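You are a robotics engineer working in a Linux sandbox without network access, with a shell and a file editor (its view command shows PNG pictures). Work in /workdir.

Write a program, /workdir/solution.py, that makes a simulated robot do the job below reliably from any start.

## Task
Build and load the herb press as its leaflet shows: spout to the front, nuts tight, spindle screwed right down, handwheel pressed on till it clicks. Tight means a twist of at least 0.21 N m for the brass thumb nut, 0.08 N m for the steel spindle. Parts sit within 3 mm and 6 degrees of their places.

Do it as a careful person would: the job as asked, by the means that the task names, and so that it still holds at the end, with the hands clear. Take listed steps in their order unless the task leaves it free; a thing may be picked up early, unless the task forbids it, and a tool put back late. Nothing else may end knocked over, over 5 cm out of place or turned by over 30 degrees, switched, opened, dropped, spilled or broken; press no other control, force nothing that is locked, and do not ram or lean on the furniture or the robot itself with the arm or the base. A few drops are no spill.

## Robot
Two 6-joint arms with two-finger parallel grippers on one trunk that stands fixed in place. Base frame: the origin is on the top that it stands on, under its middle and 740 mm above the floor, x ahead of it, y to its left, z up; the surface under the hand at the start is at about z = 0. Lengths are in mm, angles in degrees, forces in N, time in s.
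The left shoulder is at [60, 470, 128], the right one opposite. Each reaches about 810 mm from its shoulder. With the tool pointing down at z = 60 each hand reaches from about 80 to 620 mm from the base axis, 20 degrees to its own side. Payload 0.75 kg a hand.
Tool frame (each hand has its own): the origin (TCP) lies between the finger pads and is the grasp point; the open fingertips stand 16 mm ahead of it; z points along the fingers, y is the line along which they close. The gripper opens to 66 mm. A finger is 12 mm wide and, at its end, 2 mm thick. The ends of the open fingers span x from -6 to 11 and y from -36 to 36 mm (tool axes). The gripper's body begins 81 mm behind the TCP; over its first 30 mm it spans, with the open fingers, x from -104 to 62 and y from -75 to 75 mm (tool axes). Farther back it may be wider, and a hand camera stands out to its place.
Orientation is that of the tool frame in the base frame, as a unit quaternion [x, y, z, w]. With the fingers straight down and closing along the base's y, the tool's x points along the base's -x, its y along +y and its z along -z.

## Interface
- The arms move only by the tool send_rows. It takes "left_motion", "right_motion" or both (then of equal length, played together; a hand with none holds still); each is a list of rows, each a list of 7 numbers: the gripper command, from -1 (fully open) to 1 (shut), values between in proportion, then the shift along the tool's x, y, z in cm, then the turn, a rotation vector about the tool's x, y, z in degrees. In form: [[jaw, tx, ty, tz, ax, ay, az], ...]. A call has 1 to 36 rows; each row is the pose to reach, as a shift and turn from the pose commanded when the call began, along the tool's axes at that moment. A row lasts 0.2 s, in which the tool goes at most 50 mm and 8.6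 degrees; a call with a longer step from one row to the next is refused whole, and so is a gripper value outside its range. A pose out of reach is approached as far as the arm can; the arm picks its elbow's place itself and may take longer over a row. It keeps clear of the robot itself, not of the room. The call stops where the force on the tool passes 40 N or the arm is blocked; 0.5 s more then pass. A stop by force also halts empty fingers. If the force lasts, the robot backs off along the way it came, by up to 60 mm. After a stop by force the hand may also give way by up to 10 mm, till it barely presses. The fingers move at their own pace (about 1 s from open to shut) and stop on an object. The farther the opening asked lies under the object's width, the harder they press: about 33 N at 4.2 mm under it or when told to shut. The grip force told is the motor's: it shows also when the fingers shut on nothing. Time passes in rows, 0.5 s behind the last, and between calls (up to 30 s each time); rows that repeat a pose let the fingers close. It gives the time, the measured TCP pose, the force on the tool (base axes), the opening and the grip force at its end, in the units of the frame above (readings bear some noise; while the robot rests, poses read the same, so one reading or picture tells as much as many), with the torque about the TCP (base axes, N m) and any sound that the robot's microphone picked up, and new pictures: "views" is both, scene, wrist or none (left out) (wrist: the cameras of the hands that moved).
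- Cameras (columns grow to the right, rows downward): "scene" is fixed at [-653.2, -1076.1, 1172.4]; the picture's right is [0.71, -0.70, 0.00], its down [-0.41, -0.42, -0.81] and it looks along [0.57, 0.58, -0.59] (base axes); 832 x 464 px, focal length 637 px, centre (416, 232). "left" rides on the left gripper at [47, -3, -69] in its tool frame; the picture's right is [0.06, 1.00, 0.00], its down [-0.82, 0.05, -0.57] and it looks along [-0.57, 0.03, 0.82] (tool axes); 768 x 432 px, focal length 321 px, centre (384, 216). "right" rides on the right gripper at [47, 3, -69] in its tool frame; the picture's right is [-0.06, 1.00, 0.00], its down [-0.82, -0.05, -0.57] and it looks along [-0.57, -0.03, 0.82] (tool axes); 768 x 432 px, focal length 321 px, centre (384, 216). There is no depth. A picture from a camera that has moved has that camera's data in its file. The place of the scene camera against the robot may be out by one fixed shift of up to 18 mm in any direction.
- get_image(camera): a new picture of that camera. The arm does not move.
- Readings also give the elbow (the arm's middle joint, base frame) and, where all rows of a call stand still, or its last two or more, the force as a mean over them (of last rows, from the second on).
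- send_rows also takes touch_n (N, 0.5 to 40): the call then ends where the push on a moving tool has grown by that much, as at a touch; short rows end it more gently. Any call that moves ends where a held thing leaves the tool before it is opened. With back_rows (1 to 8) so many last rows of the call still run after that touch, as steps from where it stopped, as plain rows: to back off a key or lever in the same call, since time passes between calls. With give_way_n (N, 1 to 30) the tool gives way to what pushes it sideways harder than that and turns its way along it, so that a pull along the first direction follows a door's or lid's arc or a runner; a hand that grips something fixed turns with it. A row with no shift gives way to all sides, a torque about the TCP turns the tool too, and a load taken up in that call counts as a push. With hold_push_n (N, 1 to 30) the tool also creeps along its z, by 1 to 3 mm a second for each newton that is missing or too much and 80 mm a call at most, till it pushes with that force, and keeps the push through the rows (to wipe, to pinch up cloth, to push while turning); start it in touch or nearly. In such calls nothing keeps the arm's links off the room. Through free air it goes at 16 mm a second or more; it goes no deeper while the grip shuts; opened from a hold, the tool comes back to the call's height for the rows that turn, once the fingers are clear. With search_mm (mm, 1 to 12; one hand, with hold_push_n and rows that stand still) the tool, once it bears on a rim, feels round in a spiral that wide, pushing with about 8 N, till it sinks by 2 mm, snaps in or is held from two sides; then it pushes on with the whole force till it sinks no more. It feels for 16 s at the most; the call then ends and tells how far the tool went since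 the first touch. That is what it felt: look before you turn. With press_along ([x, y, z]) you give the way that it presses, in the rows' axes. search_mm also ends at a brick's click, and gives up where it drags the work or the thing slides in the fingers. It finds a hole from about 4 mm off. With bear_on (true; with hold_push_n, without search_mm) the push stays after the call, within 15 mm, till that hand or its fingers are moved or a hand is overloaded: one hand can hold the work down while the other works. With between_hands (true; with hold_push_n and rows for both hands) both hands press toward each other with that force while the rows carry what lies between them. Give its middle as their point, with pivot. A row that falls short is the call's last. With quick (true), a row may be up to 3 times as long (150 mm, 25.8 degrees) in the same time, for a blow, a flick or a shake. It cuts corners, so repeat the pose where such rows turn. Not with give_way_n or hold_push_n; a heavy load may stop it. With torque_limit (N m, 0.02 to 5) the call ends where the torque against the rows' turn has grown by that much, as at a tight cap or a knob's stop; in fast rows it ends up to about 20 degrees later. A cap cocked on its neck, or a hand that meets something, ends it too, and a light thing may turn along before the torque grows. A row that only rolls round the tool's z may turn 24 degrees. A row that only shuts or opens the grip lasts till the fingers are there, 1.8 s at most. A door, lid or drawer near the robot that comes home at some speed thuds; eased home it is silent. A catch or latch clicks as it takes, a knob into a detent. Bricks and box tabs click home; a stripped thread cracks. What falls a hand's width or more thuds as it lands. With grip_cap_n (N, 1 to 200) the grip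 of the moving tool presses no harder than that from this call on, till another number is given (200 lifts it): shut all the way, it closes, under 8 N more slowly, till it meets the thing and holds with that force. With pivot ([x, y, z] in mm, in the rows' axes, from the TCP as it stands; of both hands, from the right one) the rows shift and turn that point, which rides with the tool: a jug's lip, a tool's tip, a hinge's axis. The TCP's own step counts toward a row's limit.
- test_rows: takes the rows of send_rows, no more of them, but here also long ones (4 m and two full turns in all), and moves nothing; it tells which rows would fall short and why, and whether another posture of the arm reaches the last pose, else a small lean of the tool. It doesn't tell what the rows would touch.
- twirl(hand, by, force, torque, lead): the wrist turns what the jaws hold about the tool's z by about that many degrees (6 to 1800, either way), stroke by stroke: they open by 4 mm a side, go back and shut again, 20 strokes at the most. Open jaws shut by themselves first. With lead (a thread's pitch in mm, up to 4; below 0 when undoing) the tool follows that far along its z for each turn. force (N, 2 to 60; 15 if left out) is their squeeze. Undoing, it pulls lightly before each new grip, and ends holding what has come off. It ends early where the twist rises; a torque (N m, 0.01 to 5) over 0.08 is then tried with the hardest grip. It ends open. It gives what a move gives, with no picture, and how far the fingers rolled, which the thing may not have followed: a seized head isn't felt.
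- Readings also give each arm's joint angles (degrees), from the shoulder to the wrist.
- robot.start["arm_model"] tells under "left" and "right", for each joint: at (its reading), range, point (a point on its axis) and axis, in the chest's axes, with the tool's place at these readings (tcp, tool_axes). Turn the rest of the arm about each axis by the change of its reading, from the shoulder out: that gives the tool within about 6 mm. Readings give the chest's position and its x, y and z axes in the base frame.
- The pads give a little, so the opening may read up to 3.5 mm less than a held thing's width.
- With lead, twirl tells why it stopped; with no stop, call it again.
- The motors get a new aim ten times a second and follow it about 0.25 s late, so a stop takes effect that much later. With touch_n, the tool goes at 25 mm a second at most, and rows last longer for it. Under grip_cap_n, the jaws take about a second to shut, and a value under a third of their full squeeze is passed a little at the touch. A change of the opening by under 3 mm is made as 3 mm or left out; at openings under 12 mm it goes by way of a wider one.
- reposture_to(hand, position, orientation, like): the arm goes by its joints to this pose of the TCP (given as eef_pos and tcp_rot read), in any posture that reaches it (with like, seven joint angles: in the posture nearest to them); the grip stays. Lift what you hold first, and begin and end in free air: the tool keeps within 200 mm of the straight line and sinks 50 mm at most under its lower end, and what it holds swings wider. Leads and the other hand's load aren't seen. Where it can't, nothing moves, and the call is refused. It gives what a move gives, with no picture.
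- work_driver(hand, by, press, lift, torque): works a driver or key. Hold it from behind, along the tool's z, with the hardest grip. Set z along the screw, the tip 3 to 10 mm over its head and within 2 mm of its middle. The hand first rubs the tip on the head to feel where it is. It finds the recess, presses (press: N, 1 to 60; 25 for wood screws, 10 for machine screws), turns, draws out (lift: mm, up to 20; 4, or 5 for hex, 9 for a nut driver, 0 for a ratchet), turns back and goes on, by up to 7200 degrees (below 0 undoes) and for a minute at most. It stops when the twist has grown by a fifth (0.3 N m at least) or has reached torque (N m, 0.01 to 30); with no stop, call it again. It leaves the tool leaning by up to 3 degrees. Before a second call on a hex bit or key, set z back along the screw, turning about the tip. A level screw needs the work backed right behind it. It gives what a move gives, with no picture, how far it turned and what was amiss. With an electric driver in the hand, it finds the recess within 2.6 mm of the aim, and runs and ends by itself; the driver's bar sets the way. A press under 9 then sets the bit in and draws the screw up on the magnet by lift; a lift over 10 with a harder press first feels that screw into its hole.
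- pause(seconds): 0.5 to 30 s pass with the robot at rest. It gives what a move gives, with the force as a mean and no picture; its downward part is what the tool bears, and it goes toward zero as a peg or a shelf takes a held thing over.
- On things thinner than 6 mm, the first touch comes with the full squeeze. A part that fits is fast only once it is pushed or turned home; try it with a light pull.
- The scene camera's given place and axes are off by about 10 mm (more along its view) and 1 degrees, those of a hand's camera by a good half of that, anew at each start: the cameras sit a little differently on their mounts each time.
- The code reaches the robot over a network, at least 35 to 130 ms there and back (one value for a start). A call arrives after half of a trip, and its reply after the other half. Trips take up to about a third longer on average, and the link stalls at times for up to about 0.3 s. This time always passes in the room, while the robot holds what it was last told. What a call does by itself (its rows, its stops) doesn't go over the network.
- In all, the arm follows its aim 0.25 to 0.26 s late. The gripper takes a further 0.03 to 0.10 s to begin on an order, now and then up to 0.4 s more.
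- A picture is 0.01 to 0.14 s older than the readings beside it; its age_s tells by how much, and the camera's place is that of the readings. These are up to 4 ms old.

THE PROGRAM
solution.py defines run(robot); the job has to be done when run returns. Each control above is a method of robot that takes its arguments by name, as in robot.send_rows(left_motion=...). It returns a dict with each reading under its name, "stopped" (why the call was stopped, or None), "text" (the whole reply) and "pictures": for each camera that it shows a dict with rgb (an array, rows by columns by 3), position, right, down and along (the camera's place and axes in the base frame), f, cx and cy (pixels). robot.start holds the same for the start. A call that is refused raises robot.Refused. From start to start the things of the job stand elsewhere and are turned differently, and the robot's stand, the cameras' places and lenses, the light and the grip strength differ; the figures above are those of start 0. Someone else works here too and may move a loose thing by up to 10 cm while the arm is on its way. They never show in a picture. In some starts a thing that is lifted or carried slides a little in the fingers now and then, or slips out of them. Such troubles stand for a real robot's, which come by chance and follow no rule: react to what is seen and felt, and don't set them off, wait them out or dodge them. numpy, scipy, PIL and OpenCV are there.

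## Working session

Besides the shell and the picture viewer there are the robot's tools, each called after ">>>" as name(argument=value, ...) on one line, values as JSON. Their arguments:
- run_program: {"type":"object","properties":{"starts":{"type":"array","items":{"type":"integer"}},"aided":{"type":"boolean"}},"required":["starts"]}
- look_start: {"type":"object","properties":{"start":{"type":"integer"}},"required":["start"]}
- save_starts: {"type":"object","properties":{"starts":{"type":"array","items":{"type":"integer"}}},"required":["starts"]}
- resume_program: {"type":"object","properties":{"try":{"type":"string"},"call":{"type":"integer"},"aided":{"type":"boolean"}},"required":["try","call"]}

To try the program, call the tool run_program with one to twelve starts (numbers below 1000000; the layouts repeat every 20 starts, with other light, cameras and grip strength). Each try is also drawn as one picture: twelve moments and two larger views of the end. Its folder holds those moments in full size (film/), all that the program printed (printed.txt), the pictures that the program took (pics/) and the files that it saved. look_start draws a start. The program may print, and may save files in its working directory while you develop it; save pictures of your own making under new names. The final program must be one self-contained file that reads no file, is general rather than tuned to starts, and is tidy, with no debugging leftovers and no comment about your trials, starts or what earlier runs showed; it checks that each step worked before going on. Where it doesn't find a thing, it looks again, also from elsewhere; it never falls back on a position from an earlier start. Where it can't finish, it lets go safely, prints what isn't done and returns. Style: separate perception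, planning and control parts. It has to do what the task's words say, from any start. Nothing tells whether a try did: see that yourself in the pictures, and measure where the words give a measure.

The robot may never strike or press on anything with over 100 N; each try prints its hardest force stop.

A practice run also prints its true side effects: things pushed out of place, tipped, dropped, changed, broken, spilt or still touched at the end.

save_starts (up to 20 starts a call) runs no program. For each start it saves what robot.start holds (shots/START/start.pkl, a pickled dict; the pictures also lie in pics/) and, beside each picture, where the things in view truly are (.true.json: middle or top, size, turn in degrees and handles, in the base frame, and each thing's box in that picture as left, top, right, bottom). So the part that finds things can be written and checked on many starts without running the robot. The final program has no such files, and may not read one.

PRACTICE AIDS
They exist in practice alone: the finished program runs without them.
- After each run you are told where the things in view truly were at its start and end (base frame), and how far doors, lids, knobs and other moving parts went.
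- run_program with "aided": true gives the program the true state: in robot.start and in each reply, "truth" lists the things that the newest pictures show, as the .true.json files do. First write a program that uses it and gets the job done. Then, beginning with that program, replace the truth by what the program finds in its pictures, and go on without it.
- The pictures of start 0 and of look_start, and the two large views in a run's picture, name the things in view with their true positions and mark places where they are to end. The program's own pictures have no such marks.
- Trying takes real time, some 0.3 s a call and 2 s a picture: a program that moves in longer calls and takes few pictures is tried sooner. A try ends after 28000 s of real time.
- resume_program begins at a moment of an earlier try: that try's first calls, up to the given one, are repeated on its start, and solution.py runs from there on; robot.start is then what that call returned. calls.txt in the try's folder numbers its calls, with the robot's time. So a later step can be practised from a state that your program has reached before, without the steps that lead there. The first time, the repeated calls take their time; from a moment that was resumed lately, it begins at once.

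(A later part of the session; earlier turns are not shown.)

```bash
cd /workdir && cat src/c3_finding.py src/c4_scene.py
```

```text
# ======================================================================================
# Perception: finding the press, the parts and the bare table
# ======================================================================================

TABLE_LOW, TABLE_HIGH = np.array([0.0, -600.0]), np.array([760.0, 600.0])


def level_grid(low, high, step, z):
    xs, ys = (np.arange(a, b, step) for a, b in zip(low, high))
    return np.stack(np.broadcast_arrays(xs[:, None], ys[None, :], float(z)), axis=-1)


def likeness(tones, ranges):
    """How well colours match these ranges, from 0 to 1."""
    low, high = np.transpose(ranges)
    excess = np.maximum(np.maximum(low - tones, tones - high), 0) / [0.045, 0.055, 0.12]
    return np.exp(-0.5 * (excess ** 2).sum(axis=-1))


def edge_field(image):
    """The edges of an image as complex numbers: strength from 0 to 1, at twice their angle."""
    slope = cv2.Sobel(image, -1, 1, 0) + 1j * cv2.Sobel(image, -1, 0, 1)
    doubled = (slope ** 2).reshape(*image.shape[:2], -1).sum(axis=2)
    return doubled / (np.abs(doubled) + 0.35)


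def level_maps(shots, points, ranges):
    """Lays the shots onto a level grid; gives their mean likeness to a colour, and their mean edges."""
    colour, edges, count = (np.zeros(points.shape[:2], kind) for kind in (float, complex, float))
    for shot in shots:
        seen = shot.sees(points)
        if seen.any():
            window = ndimage.find_objects(seen.astype(int))[0]
            tones = shot.tones(points[window])
            weight = ndimage.binary_erosion(seen[window]) * 1e5 / ((points[window] - shot.eye) ** 2).sum(axis=2)
            colour[window] += weight * likeness(tones, ranges)
            edges[window] += weight * edge_field(tones * [2, 2, 1])
            count[window] += weight
    return colour / np.maximum(count, 0.3), edges / np.maximum(count, 0.3)


def correlate(image, kernel):
    return cv2.filter2D(image.astype(np.float32), -1, kernel.astype(np.float32), borderType=cv2.BORDER_CONSTANT)


def learn_wood(camera, shots):
    """Takes the commonest colour on the table's plane as that of its wood."""
    camera.wood = np.zeros(3)
    points = level_grid((100, -400), (500, 400), 10, 0).reshape(-1, 3)
    tones = np.vstack([shot.tones(points[shot.sees(points)]) for shot in shots])
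    for _ in range(3):
        camera.wood = np.median(tones, axis=0)
        tones = tones[np.linalg.norm((tones - camera.wood) * [1, 1, 0.3], axis=1) < 0.2]


def blue_plate(shots):
    """The rough pose of the base, from where the shots show most blue; None if there is too little."""
    points = level_grid(TABLE_LOW, TABLE_HIGH, 4, PLATE_TOP)
    blue, _ = level_maps(shots, points, DEEP_BLUE)
    plate, found = np.pad(np.ones((29, 47)), ((14, 14), (5, 5))) / (29 * 47), []
    for yaw in range(-40, 41, 5):
        share = correlate(blue, ndimage.rotate(plate, yaw, reshape=False, order=1))
        cell = np.unravel_index(share.argmax(), share.shape)
        found.append((share[cell] - 0.002 * abs(yaw), frame(points[cell] * [1, 1, 0], rot_z(yaw * DEG))))
    share, pose = max(found, key=lambda item: item[0])
    return pose if share > 0.45 else None


def base_bodies(pose):
    return [Body(shape, pose) for shape in BASE_SHAPES]


def sight_base(shot, base, blockers=()):
    """Teaches a hand where it is from the base in its picture; tells whether the base was seen."""
    calibration, tcp = shot.camera.calibration, shot.tool[:3, 3]
    width = 9 if len(calibration.sightings) < 3 else 4
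    fit = fit_bodies(shot, base_bodies(base), tcp, 2 * shot.doubt(tcp), blockers, width, tries=4)
    if fit.score < (0.42 if fit.count >= 70 else 0.55) or fit.count < 35:
        return False
    calibration.add(shot.q, inverse(fit.motion) @ shot.tool, fit.information)
    shot.update()
    return True


def calibrate(camera, shots, rough, base):
    """Calibrates a hand from its shots of the base, which it has seen at about the rough pose."""
    shots = sorted(shots, key=lambda shot: -len(outline(shot, base_bodies(rough))))
    fits = [fit_bodies(shot, base_bodies(rough), rough[:3, 3], spread(9, 3), width=9, tries=4) for shot in shots[:3]]
    fit, first = max(zip(fits, shots), key=lambda pair: pair[0].score * pair[0].count ** 0.25)
    if fit.score < 0.38:
        return False
    camera.calibration.add(first.q, base @ inverse(fit.motion @ rough) @ first.tool, np.linalg.inv(spread(0.5, 0.2)))
    for shot in shots:
        shot.update()
        sight_base(shot, base)
    return len(camera.calibration.sightings) > 2


@functools.lru_cache(maxsize=None)
def stencils(kind, tilt, step):
    """For each way that a part may face: its yaw and the kernels that match its patch and its rim from above."""
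    found, fine = [], 3
    for yaw in np.arange(0, 1 if kind.round and tilt < 0.1 else 360, 7.5) * DEG:
        body = Body(kind.shape, frame(rotation=rot_z(yaw) @ rot_y(tilt)))
        half = int(np.abs(body.cloud[:, :2]).max() / step) + 6
        reach = (half + (fine - 1) / (2 * fine)) * step
        cells = level_grid((-reach, -reach), (reach + 0.1, reach + 0.1), step / fine, 0)
        covered = body.crossed(1e5 * UP, cells.reshape(-1, 3) - 1e5 * UP, 2.0).reshape(cells.shape[:2])
        inside = cv2.resize(ndimage.binary_fill_holes(covered) * 1.0, (2 * half + 1,) * 2, interpolation=cv2.INTER_AREA)
        around = ndimage.binary_dilation(inside > 0, iterations=3) & (inside == 0)
        rim = edge_field(0.2 * inside)
        found.append((yaw, inside / inside.sum() - 0.5 * around / around.sum(), rim / np.abs(rim).sum()))
    return found


def proposals(shots, kind, rest, low, high, count, step=2.5):
    """Poses, resting as given, at which the shots show a patch of the kind's colour and outline."""
    tilt = round(tilt_of(rest), 3)
    points = level_grid(low, high, step, rest[2, 3] + (kind.face if tilt < 0.1 else 4))
    colour, edges = level_maps(shots, points, kind.tone)
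    best, yaws = np.zeros((2, *colour.shape))
    for yaw, patch, rim in stencils(kind, tilt, step):
        match = np.maximum(correlate(edges.real, rim.real) + correlate(edges.imag, rim.imag), 0)
        score = match * np.maximum(correlate(colour, patch) + 0.15, 0)
        best, yaws = np.maximum(score, best), np.where(score > best, yaw, yaws)
    peaks = np.argwhere((best == ndimage.maximum_filter(best, 9)) & (best > max(0.02, 0.3 * best.max())))
    peaks = sorted(map(tuple, peaks), key=lambda cell: -best[cell])[:count]
    return [frame(points[cell] * [1, 1, 0], rot_z(yaws[cell])) @ rest for cell in peaks]


def face_likeness(shot, thing, blockers=()):
    """How well the colour where the thing shows matches its kind; None if too little of it is in view."""
    cloud, upright = thing.kind.shape.cloud, tilt_of(thing.pose) < 0.3
    points = cloud[cloud[:, 2] > thing.kind.face - 10] if upright else cloud
    points = carry(thing.pose, points * [0.85, 0.85, 1])
    points = points[shot.sees(points, blockers)]
    return likeness(shot.tones(points), thing.kind.tone).mean() if len(points) > 8 else None


def confirm(shots, kind, pose, blockers):
    """Fits a proposed pose in the shots that show it best; gives a score and the thing."""
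    thing = Thing(kind, pose)
    plain = kind.round and tilt_of(pose) < 0.1
    shown = [(len(outline(shot, [thing.body], blockers)) / np.linalg.norm(thing.middle - shot.eye) ** 0.5, k)
             for k, shot in enumerate(shots) if shot.within(shot.project(thing.middle)[0], -40)]
    scores, twists = [], []
    for size, k in sorted(shown, reverse=True)[:3]:
        cov = spread((2.5, 2.5, 1.2), (0.3, 0.3, 0.1 if plain else 6)) + shots[k].doubt(thing.middle)
        fit = fit_bodies(shots[k], [thing.body], thing.middle, cov, blockers, 4, 2, size_doubt=0.01)
        colour = face_likeness(shots[k], Thing(kind, fit.motion @ pose), blockers)
        if size > 0.5 * max(shown)[0] and fit.count > 20 and colour is not None:
            scores.append(fit.score * min(0.3 + 1.4 * colour, 1) * min(fit.seen / 0.3, 1))
            twists.append(twist_between(pose, fit.motion @ pose))
    if not scores:
        return 0.0, thing
    twist = np.average(twists, axis=0, weights=np.power(scores, 4) + 1e-9) * [1, 1, 0, 0, 0, not plain]
    return np.mean(scores), Thing(kind, displaced(pose, twist))


def find_things(shots, kind, count, rests, known, low=TABLE_LOW, high=TABLE_HIGH):
    """The best matches of a kind that leave room for the known bodies, as (score, thing)."""
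    found = []
    for rest in rests:
        for pose in proposals(shots, kind, rest, low, high, count + 4):
            if not any(body.distance(carry(pose, [(0, 0, kind.face - 2)]))[0] < 0 for body in known):
                found.append(confirm(shots, kind, pose, known))
    chosen = []
    for score, thing in sorted(found, key=lambda item: -item[0]):
        if score > 0.3 and all(np.linalg.norm(thing.middle - other.middle) > 1.6 * kind.radius for _, other in chosen):
            chosen.append((score, thing))
    return chosen[:count]


class TableMap:
    """Where the table is bare, and how high whatever else stands on it may be."""

    STEP, CLUTTER_HEIGHT, BLOCK_HEIGHT, LEAFLET_SLOPE, LEAFLETS_FROM = 6.0, 85.0, 42.0, 1.45, 450.0

    def __init__(self, shots, known):
        self.points = level_grid(TABLE_LOW, TABLE_HIGH, self.STEP, 0)
        bare, board, seen = np.zeros((3, *self.points.shape[:2]), bool)
        for shot in shots:
            visible = shot.sees(self.points, known)
            for cells, tone, z in ((bare, WOOD, 0), (board, DARK_WOOD, BOARD_TOP)):
                alike = ndimage.uniform_filter(likeness(shot.tones(self.points + z * UP), tone), 2) > 0.5
                cells |= ndimage.binary_opening(alike & visible, np.ones((3, 3)))
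            seen |= visible
        beside = cKDTree(np.vstack([body.cloud[:, :2] for body in known])).query(self.points[..., :2])[0]
        board = ndimage.binary_dilation(ndimage.binary_closing(board, iterations=3)) & ~bare
        labels, _ = ndimage.label(ndimage.binary_closing(bare | (beside < 16)))
        clear = labels == np.bincount(labels[labels > 0]).argmax()
        self.room = ndimage.distance_transform_edt(clear & ~board) * self.STEP
        behind = np.cumsum(clear[::-1], axis=0)[::-1] == 0
        run = np.clip(np.cumsum(behind, axis=0) * self.STEP, 0, np.maximum(self.points[..., 0] - self.LEAFLETS_FROM, 0))
        clutter = ndimage.binary_opening(~clear & ~board & (seen | (run > 0)))
        self.height = np.maximum(clutter * np.clip(self.LEAFLET_SLOPE * run, self.CLUTTER_HEIGHT, 280),
                                 board * np.where(beside < 36, BOARD_TOP, self.BLOCK_HEIGHT))
        self.cloud = self._outer_points()

    def _outer_points(self):
        height = self.height[::2, ::2]
        lowest = ndimage.minimum_filter(height, 3)
        return np.array([(x, y, z) for (x, y, _), low, high in
                         zip(self.points[::2, ::2][height > 0], lowest[height > 0], height[height > 0])
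                         for z in np.arange(high, low - 1e-3, -14)]).reshape(-1, 3)

    def room_at(self, point):
        """The distance from a point to the nearest place that isn't plain table."""
        cell = np.round((point[:2] - TABLE_LOW) / self.STEP).astype(int)
        return self.room[tuple(np.clip(cell, 0, np.array(self.room.shape) - 1))]
# ======================================================================================
# Perception: keeping track of the scene
# ======================================================================================

class Trouble(Exception):
    """A step did not work."""


class Lost(Trouble):
    """A thing is not where it was believed to be."""

    def __init__(self, thing, why):
        super().__init__(f"the {thing.kind.name} {why}")
        thing.lost = True


class Scene:
    """All that is known of the table: the base, the parts and the rest."""

    def __init__(self, base):
        self.base = base
        self.things, self.fitted = [], []
        self.table = None

    def bodies(self, without=None):
        return base_bodies(self.base) + [thing.body for thing in self.things if thing is not without and not thing.lost]

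    def blockers(self, shot, point, without=None):
        """The known bodies that are near enough to the line of sight to hide what is around a point."""
        line = np.linspace(shot.eye, point, 12)
        return [body for body in self.bodies(without) if body.distance(line).min() < 130]

    def loose(self, kind):
        return [thing for thing in self.things if thing.kind is kind and thing not in self.fitted]

    def in_press(self, kind):
        return [thing for thing in self.fitted if thing.kind is kind][-1]

    def sight(self, shot):
        """Lets a hand take its bearings from the base, if its shot shows enough of it."""
        around = [thing.body for thing in self.things
                  if not thing.lost and np.linalg.norm(thing.middle - self.base[:3, 3]) < 330]
        return sight_base(shot, self.base, around)

    def locate(self, shot, thing, shift, turn):
        """Fits a thing that may be off by so many mm and degrees; gives its pose, or None if it isn't there."""
        blockers = self.blockers(shot, thing.middle, thing)
        cov = spread(shift, np.multiply(turn, 1 if thing.kind.tilt_shows else (0.2, 0.2, 1))) + shot.doubt(thing.middle)
        fit = fit_bodies(shot, [thing.body], thing.middle, cov, blockers, width=6, size_doubt=0.01)
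        seen = Thing(thing.kind, fit.motion @ thing.pose)
        colour = face_likeness(shot, seen, blockers)
        return seen.pose if fit.score > 0.33 and fit.count > 25 and (colour is None or colour > 0.2) else None

    def shows_inside(self, shot, thing):
        """Whether a shot into the cylinder shows this thing's colour uppermost."""
        points = Tube(16, thing.kind.face, thing.kind.face + 0.1).surface(3) + thing.pose[:3, 3]
        points = points[shot.sees(points, self.blockers(shot, thing.middle, thing))]
        if len(points) < 25:
            return False
        tones = shot.tones(points)
        hues = {kind: likeness(tones, (*kind.tone[:2], (-9, 9))).mean() for kind in (SIEVE, BAG, DIVIDER)}
        return max(hues, key=hues.get) is thing.kind


class Hold:
    """A thing in a hand; grip is its pose in the tool frame."""

    FIRM, SLID = spread((0.8, 0.3, 0.7), (0.5, 1.2, 1.5)), spread((3, 0.4, 4), (0.7, 5, 2))

    def __init__(self, thing, grasp, tool):
        self.thing, self.grasp, self.origin = thing, grasp, thing.pose
        planned = inverse(grasp.pose)
        pinch = carry(planned, grasp.pinch)
        actual = inverse(tool) @ thing.pose
        twist = np.r_[carry(actual, grasp.pinch) - pinch, twist_between(planned, actual)[3:]]
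        self.grip = motion(twist * [1, 0, 1, 0, 1, 0], pinch) @ planned

    @property
    def foot(self):
        """The middle of the thing's underside, in the tool frame."""
        return self.grip[:3, 3]

    def tool_for(self, pose):
        return pose @ inverse(self.grip)

    def _fits(self, shot):
        """The fits of the thing to a shot, if it sits as expected and if it has slid."""
        pose = shot.tool @ self.grip
        axes = linalg.block_diag(*[shot.tool[:3, :3]] * 2) * np.repeat([1, 1 if self.thing.kind.tilt_shows else 0.05], 3)
        return [fit_bodies(shot, [Body(self.thing.kind.shape, pose)], carry(pose, self.grasp.pinch),
                           axes @ cov @ axes.T, width=width, size_doubt=0.006)
                for cov, width in ((self.FIRM, 2.5), (self.SLID, 9))]

    def measure(self, shot):
        """Sees how the thing sits between the fingers; tells whether it could be made out."""
        firm, slid = self._fits(shot)
        fit = slid if slid.score > firm.score + 0.08 else firm
        if fit.score > 0.25:
            self.grip = inverse(shot.tool) @ fit.motion @ shot.tool @ self.grip
        self.thing.pose = shot.tool @ self.grip
        return fit.score > 0.25

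    def seems_to_have_slid(self, shot):
        firm, slid = self._fits(shot)
        return slid.score > 1.35 * firm.score


def first_scene(sweeps):
    """Makes sense of the first shots, which are given as (camera, its shots) for each hand."""
    roughs = []
    for camera, shots in sweeps:
        camera.learn_mount(shots[:5])
        for shot in shots:
            shot.update()
        learn_wood(camera, shots)
        roughs.append(blue_plate(shots))
    found = [pose for pose in roughs if pose is not None]
    if not found:
        raise Trouble("the base of the press was not found")
    base = displaced(found[0], twist_between(found[0], found[-1]) / 2)
    for (camera, shots), rough in zip(sweeps, roughs):
        if not calibrate(camera, shots, base if rough is None else rough, base):
            raise Trouble(f"the {camera.side} hand can't make out the base of the press")
    shift = -np.mean([camera.calibration.values[10:13] for camera, _ in sweeps], axis=0) * [1, 1, 0]
    scene, every = Scene(shifted(base, shift)), []
    for camera, shots in sweeps:
        camera.calibration.move_world(shift)
        every += shots
    for shot in every:
        shot.update()
    for kind, count in Counter(KIT).items():
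        rests = [frame(kind.level * UP), *kind.tipped * (kind is SPINDLE)]
        found = [thing for _, thing in find_things(every, kind, count, rests, scene.bodies())]
        scene.things += found + [Thing(kind, scene.base, lost=True) for _ in range(count - len(found))]
    scene.table = TableMap(every, scene.bodies())
    return scene
```

```bash
cd /workdir && cat src/d_planning.py src/e_control.py
```

```text
# ======================================================================================
# Planning: which hand takes a part, how, and along which way
# ======================================================================================

def opening(grasp):
    """How far the fingers open to pass a part."""
    return min(grasp.width + 13, FULL_GAP)


def shortfall(value, wanted):
    return max(1 - value / wanted, 0) ** 2


class Obstacles:
    """Points on all that a hand must keep clear of, except one thing."""

    def __init__(self, scene, without=None):
        self.known = np.vstack([body.cloud for body in scene.bodies(without) + POLE])
        self.guessed = scene.table.cloud

    @staticmethod
    def _clearance(body, cloud):
        low, high = body.bounds
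        near = cloud[(cloud[:, 2] > low[2] - 30) & (cloud[:, 1] > low[1] - 30) & (cloud[:, 1] < high[1] + 30)]
        near = near[(near[:, 0] > low[0] - 30) & (near[:, 0] < high[0] + 30)]
        return min(body.distance(near).min(), 30) if len(near) else 30

    def cost(self, tool, gap):
        """How cramped a hand is at this pose; infinite where it would touch something."""
        fingers, palm = Body(finger_shape(round(gap)), tool), Body(PALM, tool)
        of_fingers = self._clearance(fingers, self.known)
        of_palm = min(self._clearance(palm, self.known), palm.bounds[0][2])
        if of_fingers < -0.3 or of_palm < 4 or fingers.bounds[0][2] < 0.5:
            return np.inf
        return (2 * shortfall(of_fingers, 7) + 3 * shortfall(of_palm, 25)
                + shortfall(self._clearance(fingers, self.guessed), 9)
                + shortfall(self._clearance(palm, self.guessed), 20))

    def clearance(self, tool, gap, hold=None):
        """The least distance from a hand, with what it holds, to anything."""
        bodies = [Body(finger_shape(round(gap)), tool), Body(PALM, tool)]
        bodies += [Body(hold.thing.kind.shape, tool @ hold.grip)] if hold else []
        return min(min(self._clearance(body, self.known), self._clearance(body, self.guessed) + 6,
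                       body.bounds[0][2]) for body in bodies)


@dataclass
class Move:
    """One carry: an arm takes a thing by a grasp to a goal, which is a stopover unless it is final."""
    arm: object
    grasp: Grasp
    goal: np.ndarray
    final: bool = True


class Planner:
    """Chooses grasps, stopovers and routes."""

    STOPOVER_COST, MARGIN = 3.0, 20.0

    def __init__(self, scene, arms):
        self.scene, self.arms = scene, arms

    @staticmethod
    def posture_cost(arm, tool, rise, least_slack):
        """How awkward a pose of the tool, and the pose so much above it, are for an arm."""
        if tool[2, 2] > -0.45:
            return np.inf
        slack = min(arm.calibration.slack(shifted(tool, z * UP)) for z in (0, rise))
        if slack < least_slack:
            return np.inf
        q, off_plumb = arm.calibration.rough_joints(tool), np.pi - tilt_of(tool)
        return (1.5 * shortfall(slack, 14) + 0.25 * (q[5] / np.pi) ** 2 + 0.3 * (q[3] / np.pi) ** 2
                + 0.5 * (off_plumb / (25 * DEG)) ** 2 + 80 * tool[2, 1] ** 2)

    def best_twin(self, arm, kind, pose, tool_in_part, gap, obstacles, rise, least_slack=-5):
        """Of the poses that are the same to a part as this one, the handiest: (cost, pose)."""
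        options = [(self.posture_cost(arm, pose @ twin @ tool_in_part, rise, least_slack), pose @ twin)
                   for twin in kind.twins]
        best = np.inf, None
        for cost, option in sorted(options, key=lambda item: item[0]):
            if cost >= best[0]:
                break
            cost += obstacles.cost(option @ tool_in_part, gap)
            if cost < best[0]:
                best = cost, option
        return best

    def _costs(self, kind, pose, obstacles, rise, choices):
        """The cost of each (arm, grasp) for a part at this pose, where it is possible."""
        costs = {}
        for arm, k in choices:
            grasp = kind.grasps[k]
            costs[arm, k], _ = self.best_twin(arm, kind, pose, grasp.pose, opening(grasp), obstacles, rise, 0)
        return {choice: cost for choice, cost in costs.items() if cost < np.inf}

    def _choices(self, kind, most_lean=np.pi):
        return [(arm, k) for arm in self.arms for k, grasp in enumerate(kind.grasps) if abs(grasp.lean) <= most_lean]

    def regrasp(self, thing, most_lean):
        """The handiest way to take hold of a thing where it is."""
        costs = self._costs(thing.kind, thing.pose, Obstacles(self.scene, thing), 12, self._choices(thing.kind, most_lean))
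        if not costs:
            raise Trouble(f"no hand reaches the {thing.kind.name}")
        arm, k = min(costs, key=lambda choice: costs[choice] + abs(thing.kind.grasps[choice[1]].lean) / (2 * DEG))
        return Move(arm, thing.kind.grasps[k], thing.pose)

    def carry(self, thing, goal, rise):
        """The next move that brings a thing toward its goal, and the cost of the whole way."""
        kind, obstacles = thing.kind, Obstacles(self.scene, thing)
        picks = self._costs(kind, thing.pose, obstacles, 15, self._choices(kind))
        places = self._costs(kind, goal, obstacles, rise, self._choices(kind))
        options = [(picks[arm, k] + cost, Move(arm, kind.grasps[k], goal))
                   for (arm, k), cost in places.items() if (arm, k) in picks]
        direct = min([cost for cost, _ in options], default=np.inf)
        if picks and places and direct > min(picks.values()) + min(places.values()) + self.STOPOVER_COST + 0.5:
            options += self._stopovers(thing, obstacles, picks, places)
        if not options:
            raise Trouble(f"no way was found to bring the {kind.name} to its place")
        return min(options, key=lambda option: option[0])

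    def _stopovers(self, thing, obstacles, picks, places):
        """Ways by a spot on the table where the part is put down and taken anew."""
        kind = thing.kind
        picks, places = ({choice: costs[choice] for choice in sorted(costs, key=costs.get)[:30]}
                         for costs in (picks, places))
        turns = [frame(rotation=rot_z(yaw * DEG)) for yaw in range(0, 360, 45)]
        rests = [] if kind is SPINDLE else turns[:1] if kind.round else turns
        if tilt_of(thing.pose) > 0.5 or kind is SPINDLE:
            rests += [turn @ rest for turn in turns for rest in kind.tipped]
        options = []
        for spot in self._free_spots(kind, obstacles, *(min(costs, key=costs.get)[0] for costs in (picks, places))):
            for pose in (shifted(rest, spot - carry(rest, (0, 0, kind.height / 2)) * [1, 1, 0]) for rest in rests):
                down, up = (self._costs(kind, pose, obstacles, 15, costs) for costs in (picks, places))
                if down and up:
                    arm, k = min(down, key=lambda choice: down[choice] + picks[choice])
                    cost = down[arm, k] + picks[arm, k] + min(up[choice] + places[choice] for choice in up)
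                    options.append((cost + self.STOPOVER_COST, Move(arm, kind.grasps[k], pose, final=False)))
        return options

    def _free_spots(self, kind, obstacles, *arms, count=5):
        """A few spots of bare table, apart from each other, that are near to these arms."""
        spots = level_grid((110, -380), (520, 380), 15, 0).reshape(-1, 3)
        room = np.minimum(cKDTree(obstacles.known[:, :2]).query(spots[:, :2])[0],
                          [self.scene.table.room_at(spot) for spot in spots]) - kind.span
        reach = np.max([np.linalg.norm((spots - arm.linkage.shoulder)[:, :2], axis=1) for arm in arms], axis=0)
        cost = np.maximum(reach - 500, 0) / 40 + np.maximum(55 - room, 0) / 25 + np.abs(spots[:, 0] - 250) / 500
        chosen = []
        for spot in spots[room > 10][np.argsort(cost[room > 10])]:
            if len(chosen) < count and all(np.linalg.norm(spot - other) > 40 for other in chosen):
                chosen.append(spot)
        return chosen

    def viewpoint(self, arm, point, distance, slant, heading=None):
        """A handy pose from which a hand's camera sees a point from this far, this much off the vertical."""
        obstacles, options = Obstacles(self.scene), []
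        ahead = np.arctan2(*(point - arm.linkage.shoulder)[1::-1])
        for turn, pitch in itertools.product(range(-120, 121, 30) if heading is None else [heading], range(-30, 41, 10)):
            facing = rot_z(ahead + turn * DEG)
            eye = point + distance * facing @ [-np.sin(slant), 0, np.cos(slant)]
            axes = facing @ rot_y(-pitch * DEG) @ FINGERS_DOWN
            tool = arm.calibration.reachable(frame(eye - axes @ arm.camera.mount[:3, 3], axes))
            aside = carry(inverse(tool @ arm.camera.mount), point)
            aside = np.linalg.norm(aside[:2]) / max(aside[2], 1)
            cost = self.posture_cost(arm, tool, 0, -5) + 6 * aside ** 2 + 0.3 * np.linalg.norm(
                twist_between(arm.pose, tool)[3:])
            if cost < np.inf and aside < 0.45 and obstacles.clearance(tool, arm.gap) > 12:
                options.append((cost, tool))
        return min(options, key=lambda option: option[0])[1] if options else None

    def route(self, arm, tool, hold=None):
        """Postures that take an arm, clear of everything, to a pose of its tool."""
        obstacles = Obstacles(self.scene, hold.thing if hold else None)
        start, goal = arm.q, arm.calibration.posture(tool)
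        best = -np.inf, None
        for inward, level in itertools.product((0, 90, -70), (0, 110, 150, 190, 230, 280)):
            way = self._climb(arm, start, level, inward) + self._climb(arm, goal, level, inward)[::-1]
            margin, least = self._margin(arm, way, obstacles, hold)
            if margin >= 0:
                return way[1:]
            if least > 0 and margin > best[0]:
                best = margin, way[1:]
        if best[1] is None:
            raise Trouble(f"the {arm.side} arm finds no free way")
        return best[1]

    def _climb(self, arm, q, level, inward):
        """Postures from q straight up to a level, and there in toward the shoulder."""
        pose = arm.calibration.pose(q)
        poses = [shifted(pose, rise * UP) for rise in stations(0, max(level - pose[2, 3], 0), 45)]
        if inward:
            poses.append(shifted(poses[-1], inward * unit((arm.linkage.shoulder - pose[:3, 3]) * [1, 1, 0])))
        return [q] + [arm.calibration.posture(pose) for pose in poses[1:]]

    def _margin(self, arm, way, obstacles, hold):
        """By how much a way is clearer than it need be, and its least clearance; near its ends less is asked."""
        postures = [way[0]]
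        for a, b in zip(way, way[1:]):
            postures += list(np.linspace(a, b, int(np.abs((b - a) * [5, 5, 5, 2, 2, 1]).max() / 0.17) + 2)[1:])
        poses = np.array([arm.calibration.pose(q) for q in postures])
        gone = np.r_[0, np.cumsum(np.linalg.norm(np.diff(poses[:, :3, 3], axis=0), axis=1))]
        clear = np.array([obstacles.clearance(pose, arm.gap, hold) for pose in poses])
        wanted = np.minimum(np.minimum(clear[0] + 0.25 * gone, clear[-1] + 0.25 * (gone[-1] - gone)) - 4, self.MARGIN)
        return (clear - wanted).min(), clear.min() - min(clear[0], clear[-1], 2) + 2
# ======================================================================================
# Control: moving a soft arm with friction in its joints
# ======================================================================================

class Arm:
    """One arm. Poses given to it and told by it are true ones, in the frame of the table."""

    ROW_SHIFT, ROW_TURN, ROWS = 48.0, 8.3 * DEG, 20
    SHOULDER = np.eye(6)[1]
    STIFFNESS = np.array([5, 5, 6.5, 1, 1, 0.22]) * 1000 / DEG
    SHAKE = np.array([0.2, 0, 0.42, 0.3, 0.5, 0.35]) * DEG

    def __init__(self, robot, side):
        self.robot, self.side = robot, side
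        start = robot.start
        self.linkage = Linkage(np.add(start["chest position"], start["arm_model"][side]["point"][1]))
        self.camera = Camera(side, self.linkage)
        self.calibration = self.camera.calibration
        self.jaw, self.clicks = -1.0, 0
        self.lead_trim = {True: np.zeros(6), False: np.zeros(6)}
        self._read(start)
        self._guess_aim()

    # ---- readings

    def _read(self, reply):
        self.reply = reply
        angles = np.delete(reply[f"{self.side}_joint angles"], 2) * DEG
        q = angles * ([-1, 1, 1, -1, 1, -1] if self.side == "left" else 1)
        pose = frame(reply[f"{self.side}_eef_pos"], Rotation.from_quat(reply[f"{self.side}_tcp_rot"]).as_matrix())
        weights = np.r_[np.full(3, 1 / 0.08), np.full(3, 1 / (0.06 * DEG))]
        slope = np.vstack([self.linkage.jacobian(q) * weights[:, None], np.eye(6) / (0.035 * DEG)])
        miss = np.r_[twist_between(self.linkage.forward(q), pose) * weights, np.zeros(6)]
        self.q = q + np.linalg.lstsq(slope, miss, rcond=None)[0]
        self.gap = float(reply[f"{self.side}_finger_gap"])

    def _play(self, rows, **options):
        """Plays rows; tells whether they ran to their end."""
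        try:
            self._read(self.robot.send_rows(**{f"{self.side}_motion": rows}, **options))
        except self.robot.Refused as refusal:
            raise Trouble(f"a move was refused: {refusal}") from None
        self.steady = False
        self.clicks += "click" in self.heard or "snap" in self.heard
        return not self.reply["stopped"] and "short by" not in self.heard

    @property
    def pose(self):
        return self.calibration.pose(self.q)

    @property
    def heard(self):
        return self.reply["text"].lower()

    def look(self):
        return Shot(self.robot.get_image(camera=self.side)["pictures"][self.side], self.camera, self.q, self.gap)

    # ---- the motors' aim

    def _lead(self, q, rising):
        """How far the aim has to be ahead of a joint to keep it turning against weight and friction."""
        load = np.hypot(*(self.linkage.forward(q)[:2, 3] - self.linkage.shoulder[:2])) / 490
        sag = np.array([0, 1.15 * load, 0.45, 0, 0, 0])
        friction = np.array([0.11, 0.4 + 0.45 * load, 0.35, 0.14, 0.2, 0.15])
        trim = np.where(rising, self.lead_trim[True], self.lead_trim[False])
        return (np.where(rising, friction, -friction) - sag) * DEG + trim

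    def _middle(self, q):
        """The aim at which the joints rest at q with no load on their friction."""
        return q + (self._lead(q, True) + self._lead(q, False)) / 2

    def _trim(self, rising, short):
        """Learns from joints that fell short; in an outstretched arm, elbow and wrist scatter too much to tell."""
        trust = min(2 * np.sin((self.q[2] - Linkage.CRANK) / 2), 1) ** 2
        short = np.clip(short, -0.4 * DEG, 0.4 * DEG) * [1, 1, trust, 1, trust, 1]
        self.lead_trim[rising] = np.clip(self.lead_trim[rising] + short, -DEG, DEG)

    def _guess_aim(self):
        self.aim, self.aim_known, self.steady = self._middle(self.q), False, False

    def renew_aim(self):
        """After a call that ended early, gives the motors an aim that is known again."""
        if not self.aim_known:
            pose = self.linkage.forward(self.aim)
            try:
                self._read(self.robot.reposture_to(
                    hand=self.side, position=pose[:3, 3].tolist(),
                    orientation=Rotation.from_matrix(pose[:3, :3]).as_quat().tolist(),
                    like=self.reply[f"{self.side}_joint angles"]))
                self.aim_known = True
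            except self.robot.Refused:
                pass

    def _steps(self, start, end, pace=1.0):
        """The postures from start to end that are a row's length apart."""
        for count in itertools.count(1):
            path = np.linspace(start, end, count + 1)
            poses = [self.linkage.forward(q) for q in path]
            twists = np.array([twist_between(a, b) for a, b in zip(poses, poses[1:])])
            if (np.linalg.norm(twists[:, :3], axis=1).max() < pace * self.ROW_SHIFT
                    and np.linalg.norm(twists[:, 3:], axis=1).max() < pace * self.ROW_TURN
                    and np.abs(path[1] - path[0]).max() < 14 * DEG):
                return list(path[1:])

    def send(self, aims, **options):
        """Sends the motors along these aims; tells whether they were all played."""
        aims = [q for a, b in zip([self.aim, *aims], aims) for q in self._steps(a, b)]
        for first in range(0, len(aims), self.ROWS):
            origin, rows = inverse(self.linkage.forward(self.aim)), []
            for aim in aims[first:first + self.ROWS]:
                step = origin @ self.linkage.forward(aim)
                rows.append([self.jaw, *(step[:3, 3] / 10).tolist(), *(rot_log(step[:3, :3]) / DEG).tolist()])
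            played, self.aim = self._play(rows, **options), aim
            if not played or np.abs(self.aim - self.q).max() > 8 * DEG:
                self._guess_aim()
                return False
        return True

    def follow(self, path, learn=0.5, rest=1, **options):
        """Takes the joints through these readings, with the aim leading each by its friction."""
        aims, aim, last = [], self.aim, self.q
        moved, rising = np.zeros(6, bool), np.zeros(6, bool)
        for q in path:
            turning = np.abs(q - last) > 0.015 * DEG
            rising, moved = np.where(turning, q > last, rising), moved | turning
            aim, last = np.where(turning, q + self._lead(q, rising), aim), np.where(turning, q, last)
            aims.append(aim)
        if not self.send(aims + [aim] * rest, **options):
            return False
        for way in (True, False):
            self._trim(way, learn * (last - self.q) * (moved & (rising == way)))
        return True

    # ---- moves

    def swing(self, postures, pace=0.9):
        """Moves through free air, joint by joint, from posture to posture."""
        self.renew_aim()
        return self.follow([q for a, b in zip([self.q, *postures], postures) for q in self._steps(a, b, pace)], 0.3)

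    def glide(self, pose, step=20.0, learn=0.3, **options):
        """Moves the tool along a straight line."""
        start, twist = self.pose, twist_between(self.pose, pose)
        count = int(max(np.linalg.norm(twist[:3]) / step, np.linalg.norm(twist[3:]) / (5 * DEG))) + 1
        poses = [displaced(start, twist * (k + 1) / count) for k in range(count)]
        return self.follow([self.calibration.posture(p) for p in poses], learn, **options)

    def _nodded(self, q, point, z):
        """The posture q with the shoulder turned so that a point that rides with the tool is at a height."""
        for _ in range(2):
            here = carry(self.calibration.pose(q), point)
            q = q + self.SHOULDER * (z - here[2]) / self.linkage.jacobian(q, here)[2, 1]
        return q

    def height(self, point):
        return carry(self.pose, point)[2]

    def _near(self, pose, point, across, turn):
        """Whether the shoulder alone would bring the tool to a pose, within so many mm and degrees."""
        goal = carry(pose, point)
        there = self.calibration.pose(self._nodded(self.q, point, goal[2]))
        return (np.linalg.norm(carry(there, point) - goal) < across
                and np.linalg.norm(twist_between(there, pose)[3:]) < turn * DEG)

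    def align(self, pose, point, hover, across=0.5, turn=0.6, tries=7):
        """Hovers so that the shoulder alone can bring the tool down to a pose.

        A fading shake leaves the other joints in the middle of their friction, where they stay put on the
        way down. across bounds the error, in mm, of a point that rides with the tool, turn the tool's in degrees.
        """
        pose = self.calibration.reachable(pose, point)
        waiting = self._nodded(self.calibration.joints(pose), point, carry(pose, point)[2] + hover)
        if np.linalg.norm(twist_between(self.pose, self.calibration.pose(waiting))[:3]) > 4:
            self.glide(self.calibration.pose(waiting), step=8)
        for _ in range(tries):
            if (self.steady or across > 1) and self._near(pose, point, across, turn):
                return True
            if not -0.35 * DEG < self.q[1] - waiting[1] < 0.15 * DEG:
                self.follow([np.where(self.SHOULDER, waiting, self.q)], rest=0)
            middle = self._middle(np.where(self.SHOULDER, self.q, waiting))
            self.steady = self.send([middle + swing * self.SHAKE for swing in (-1.5, 1.2, -0.9, 0.65, -0.4, 0.2, 0)])
            for way in (True, False):
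                self._trim(way, 0.55 * (waiting - self.q) * (1 - self.SHOULDER))
        return self._near(pose, point, across, turn)

    def dip(self, point, z, within=0.5, press=5.0):
        """Lowers a point to a height by the shoulder alone; gives how far above it the point stays.

        The motor's aim goes no more than press mm beyond where the arm should come free.
        """
        start = self.height(point)
        if start > z + within:
            raised = np.clip(300 * (self.aim - self._middle(self.q))[2] - 1.5, 0, 6)
            drops = stations(0, max(start - z - 1.5 - raised, 0.3), 2.5)[1:]
            self.follow([self._nodded(self.q, point, start - drop) for drop in drops], learn=0)
        for _ in range(8):
            more = min(self.height(point) - z, 2.0, press)
            if more <= within:
                break
            press -= more
            self.send([self.aim + self._nodded(self.q, point, self.height(point) - more) - self.q])
        return self.height(point) - z

    def set_gap(self, gap, **options):
        """Opens or shuts the fingers while the arm stands still."""
        self.jaw = float(np.clip(1 - 2 * gap / FULL_GAP, -1, 1))
        self.send([self.aim] * 2, **options)

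    def roll(self, angle, pace, sink=0.0, **options):
        """Works the fingers, then turns the last joint to an angle, at so many degrees a row, while sinking.

        Tells whether the joint got there.
        """
        turn = angle - self.q[5]
        shares = np.linspace(0, 1, int(abs(turn) / (pace * DEG)) + 2)
        rows = [[self.jaw, 0, 0, share * sink / 10, 0, 0, share * turn / DEG] for share in shares]
        played = self._play(rows, **options)
        self.aim = self.linkage.solve(self.linkage.forward(self.aim) @ frame(sink * UP, rot_z(turn)))
        if not played:
            self._guess_aim()
        return played and abs(angle - self.q[5]) < 4 * DEG

    @property
    def twist(self):
        """The torque with which the hand turns what it holds."""
        return -np.dot(self.reply[f"{self.side}_moment"], self.pose[:3, 2])

    @property
    def thrust(self):
        """The force with which the hand presses down."""
        return self.reply[f"{self.side}_force"][2]

    def push(self, force):
        """Winds the motors' aim on so that the tool, which bears on something, presses down by so much harder."""
        self.send([self.aim - force * self.linkage.jacobian(self.q)[2] / self.STIFFNESS] * 2)
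```

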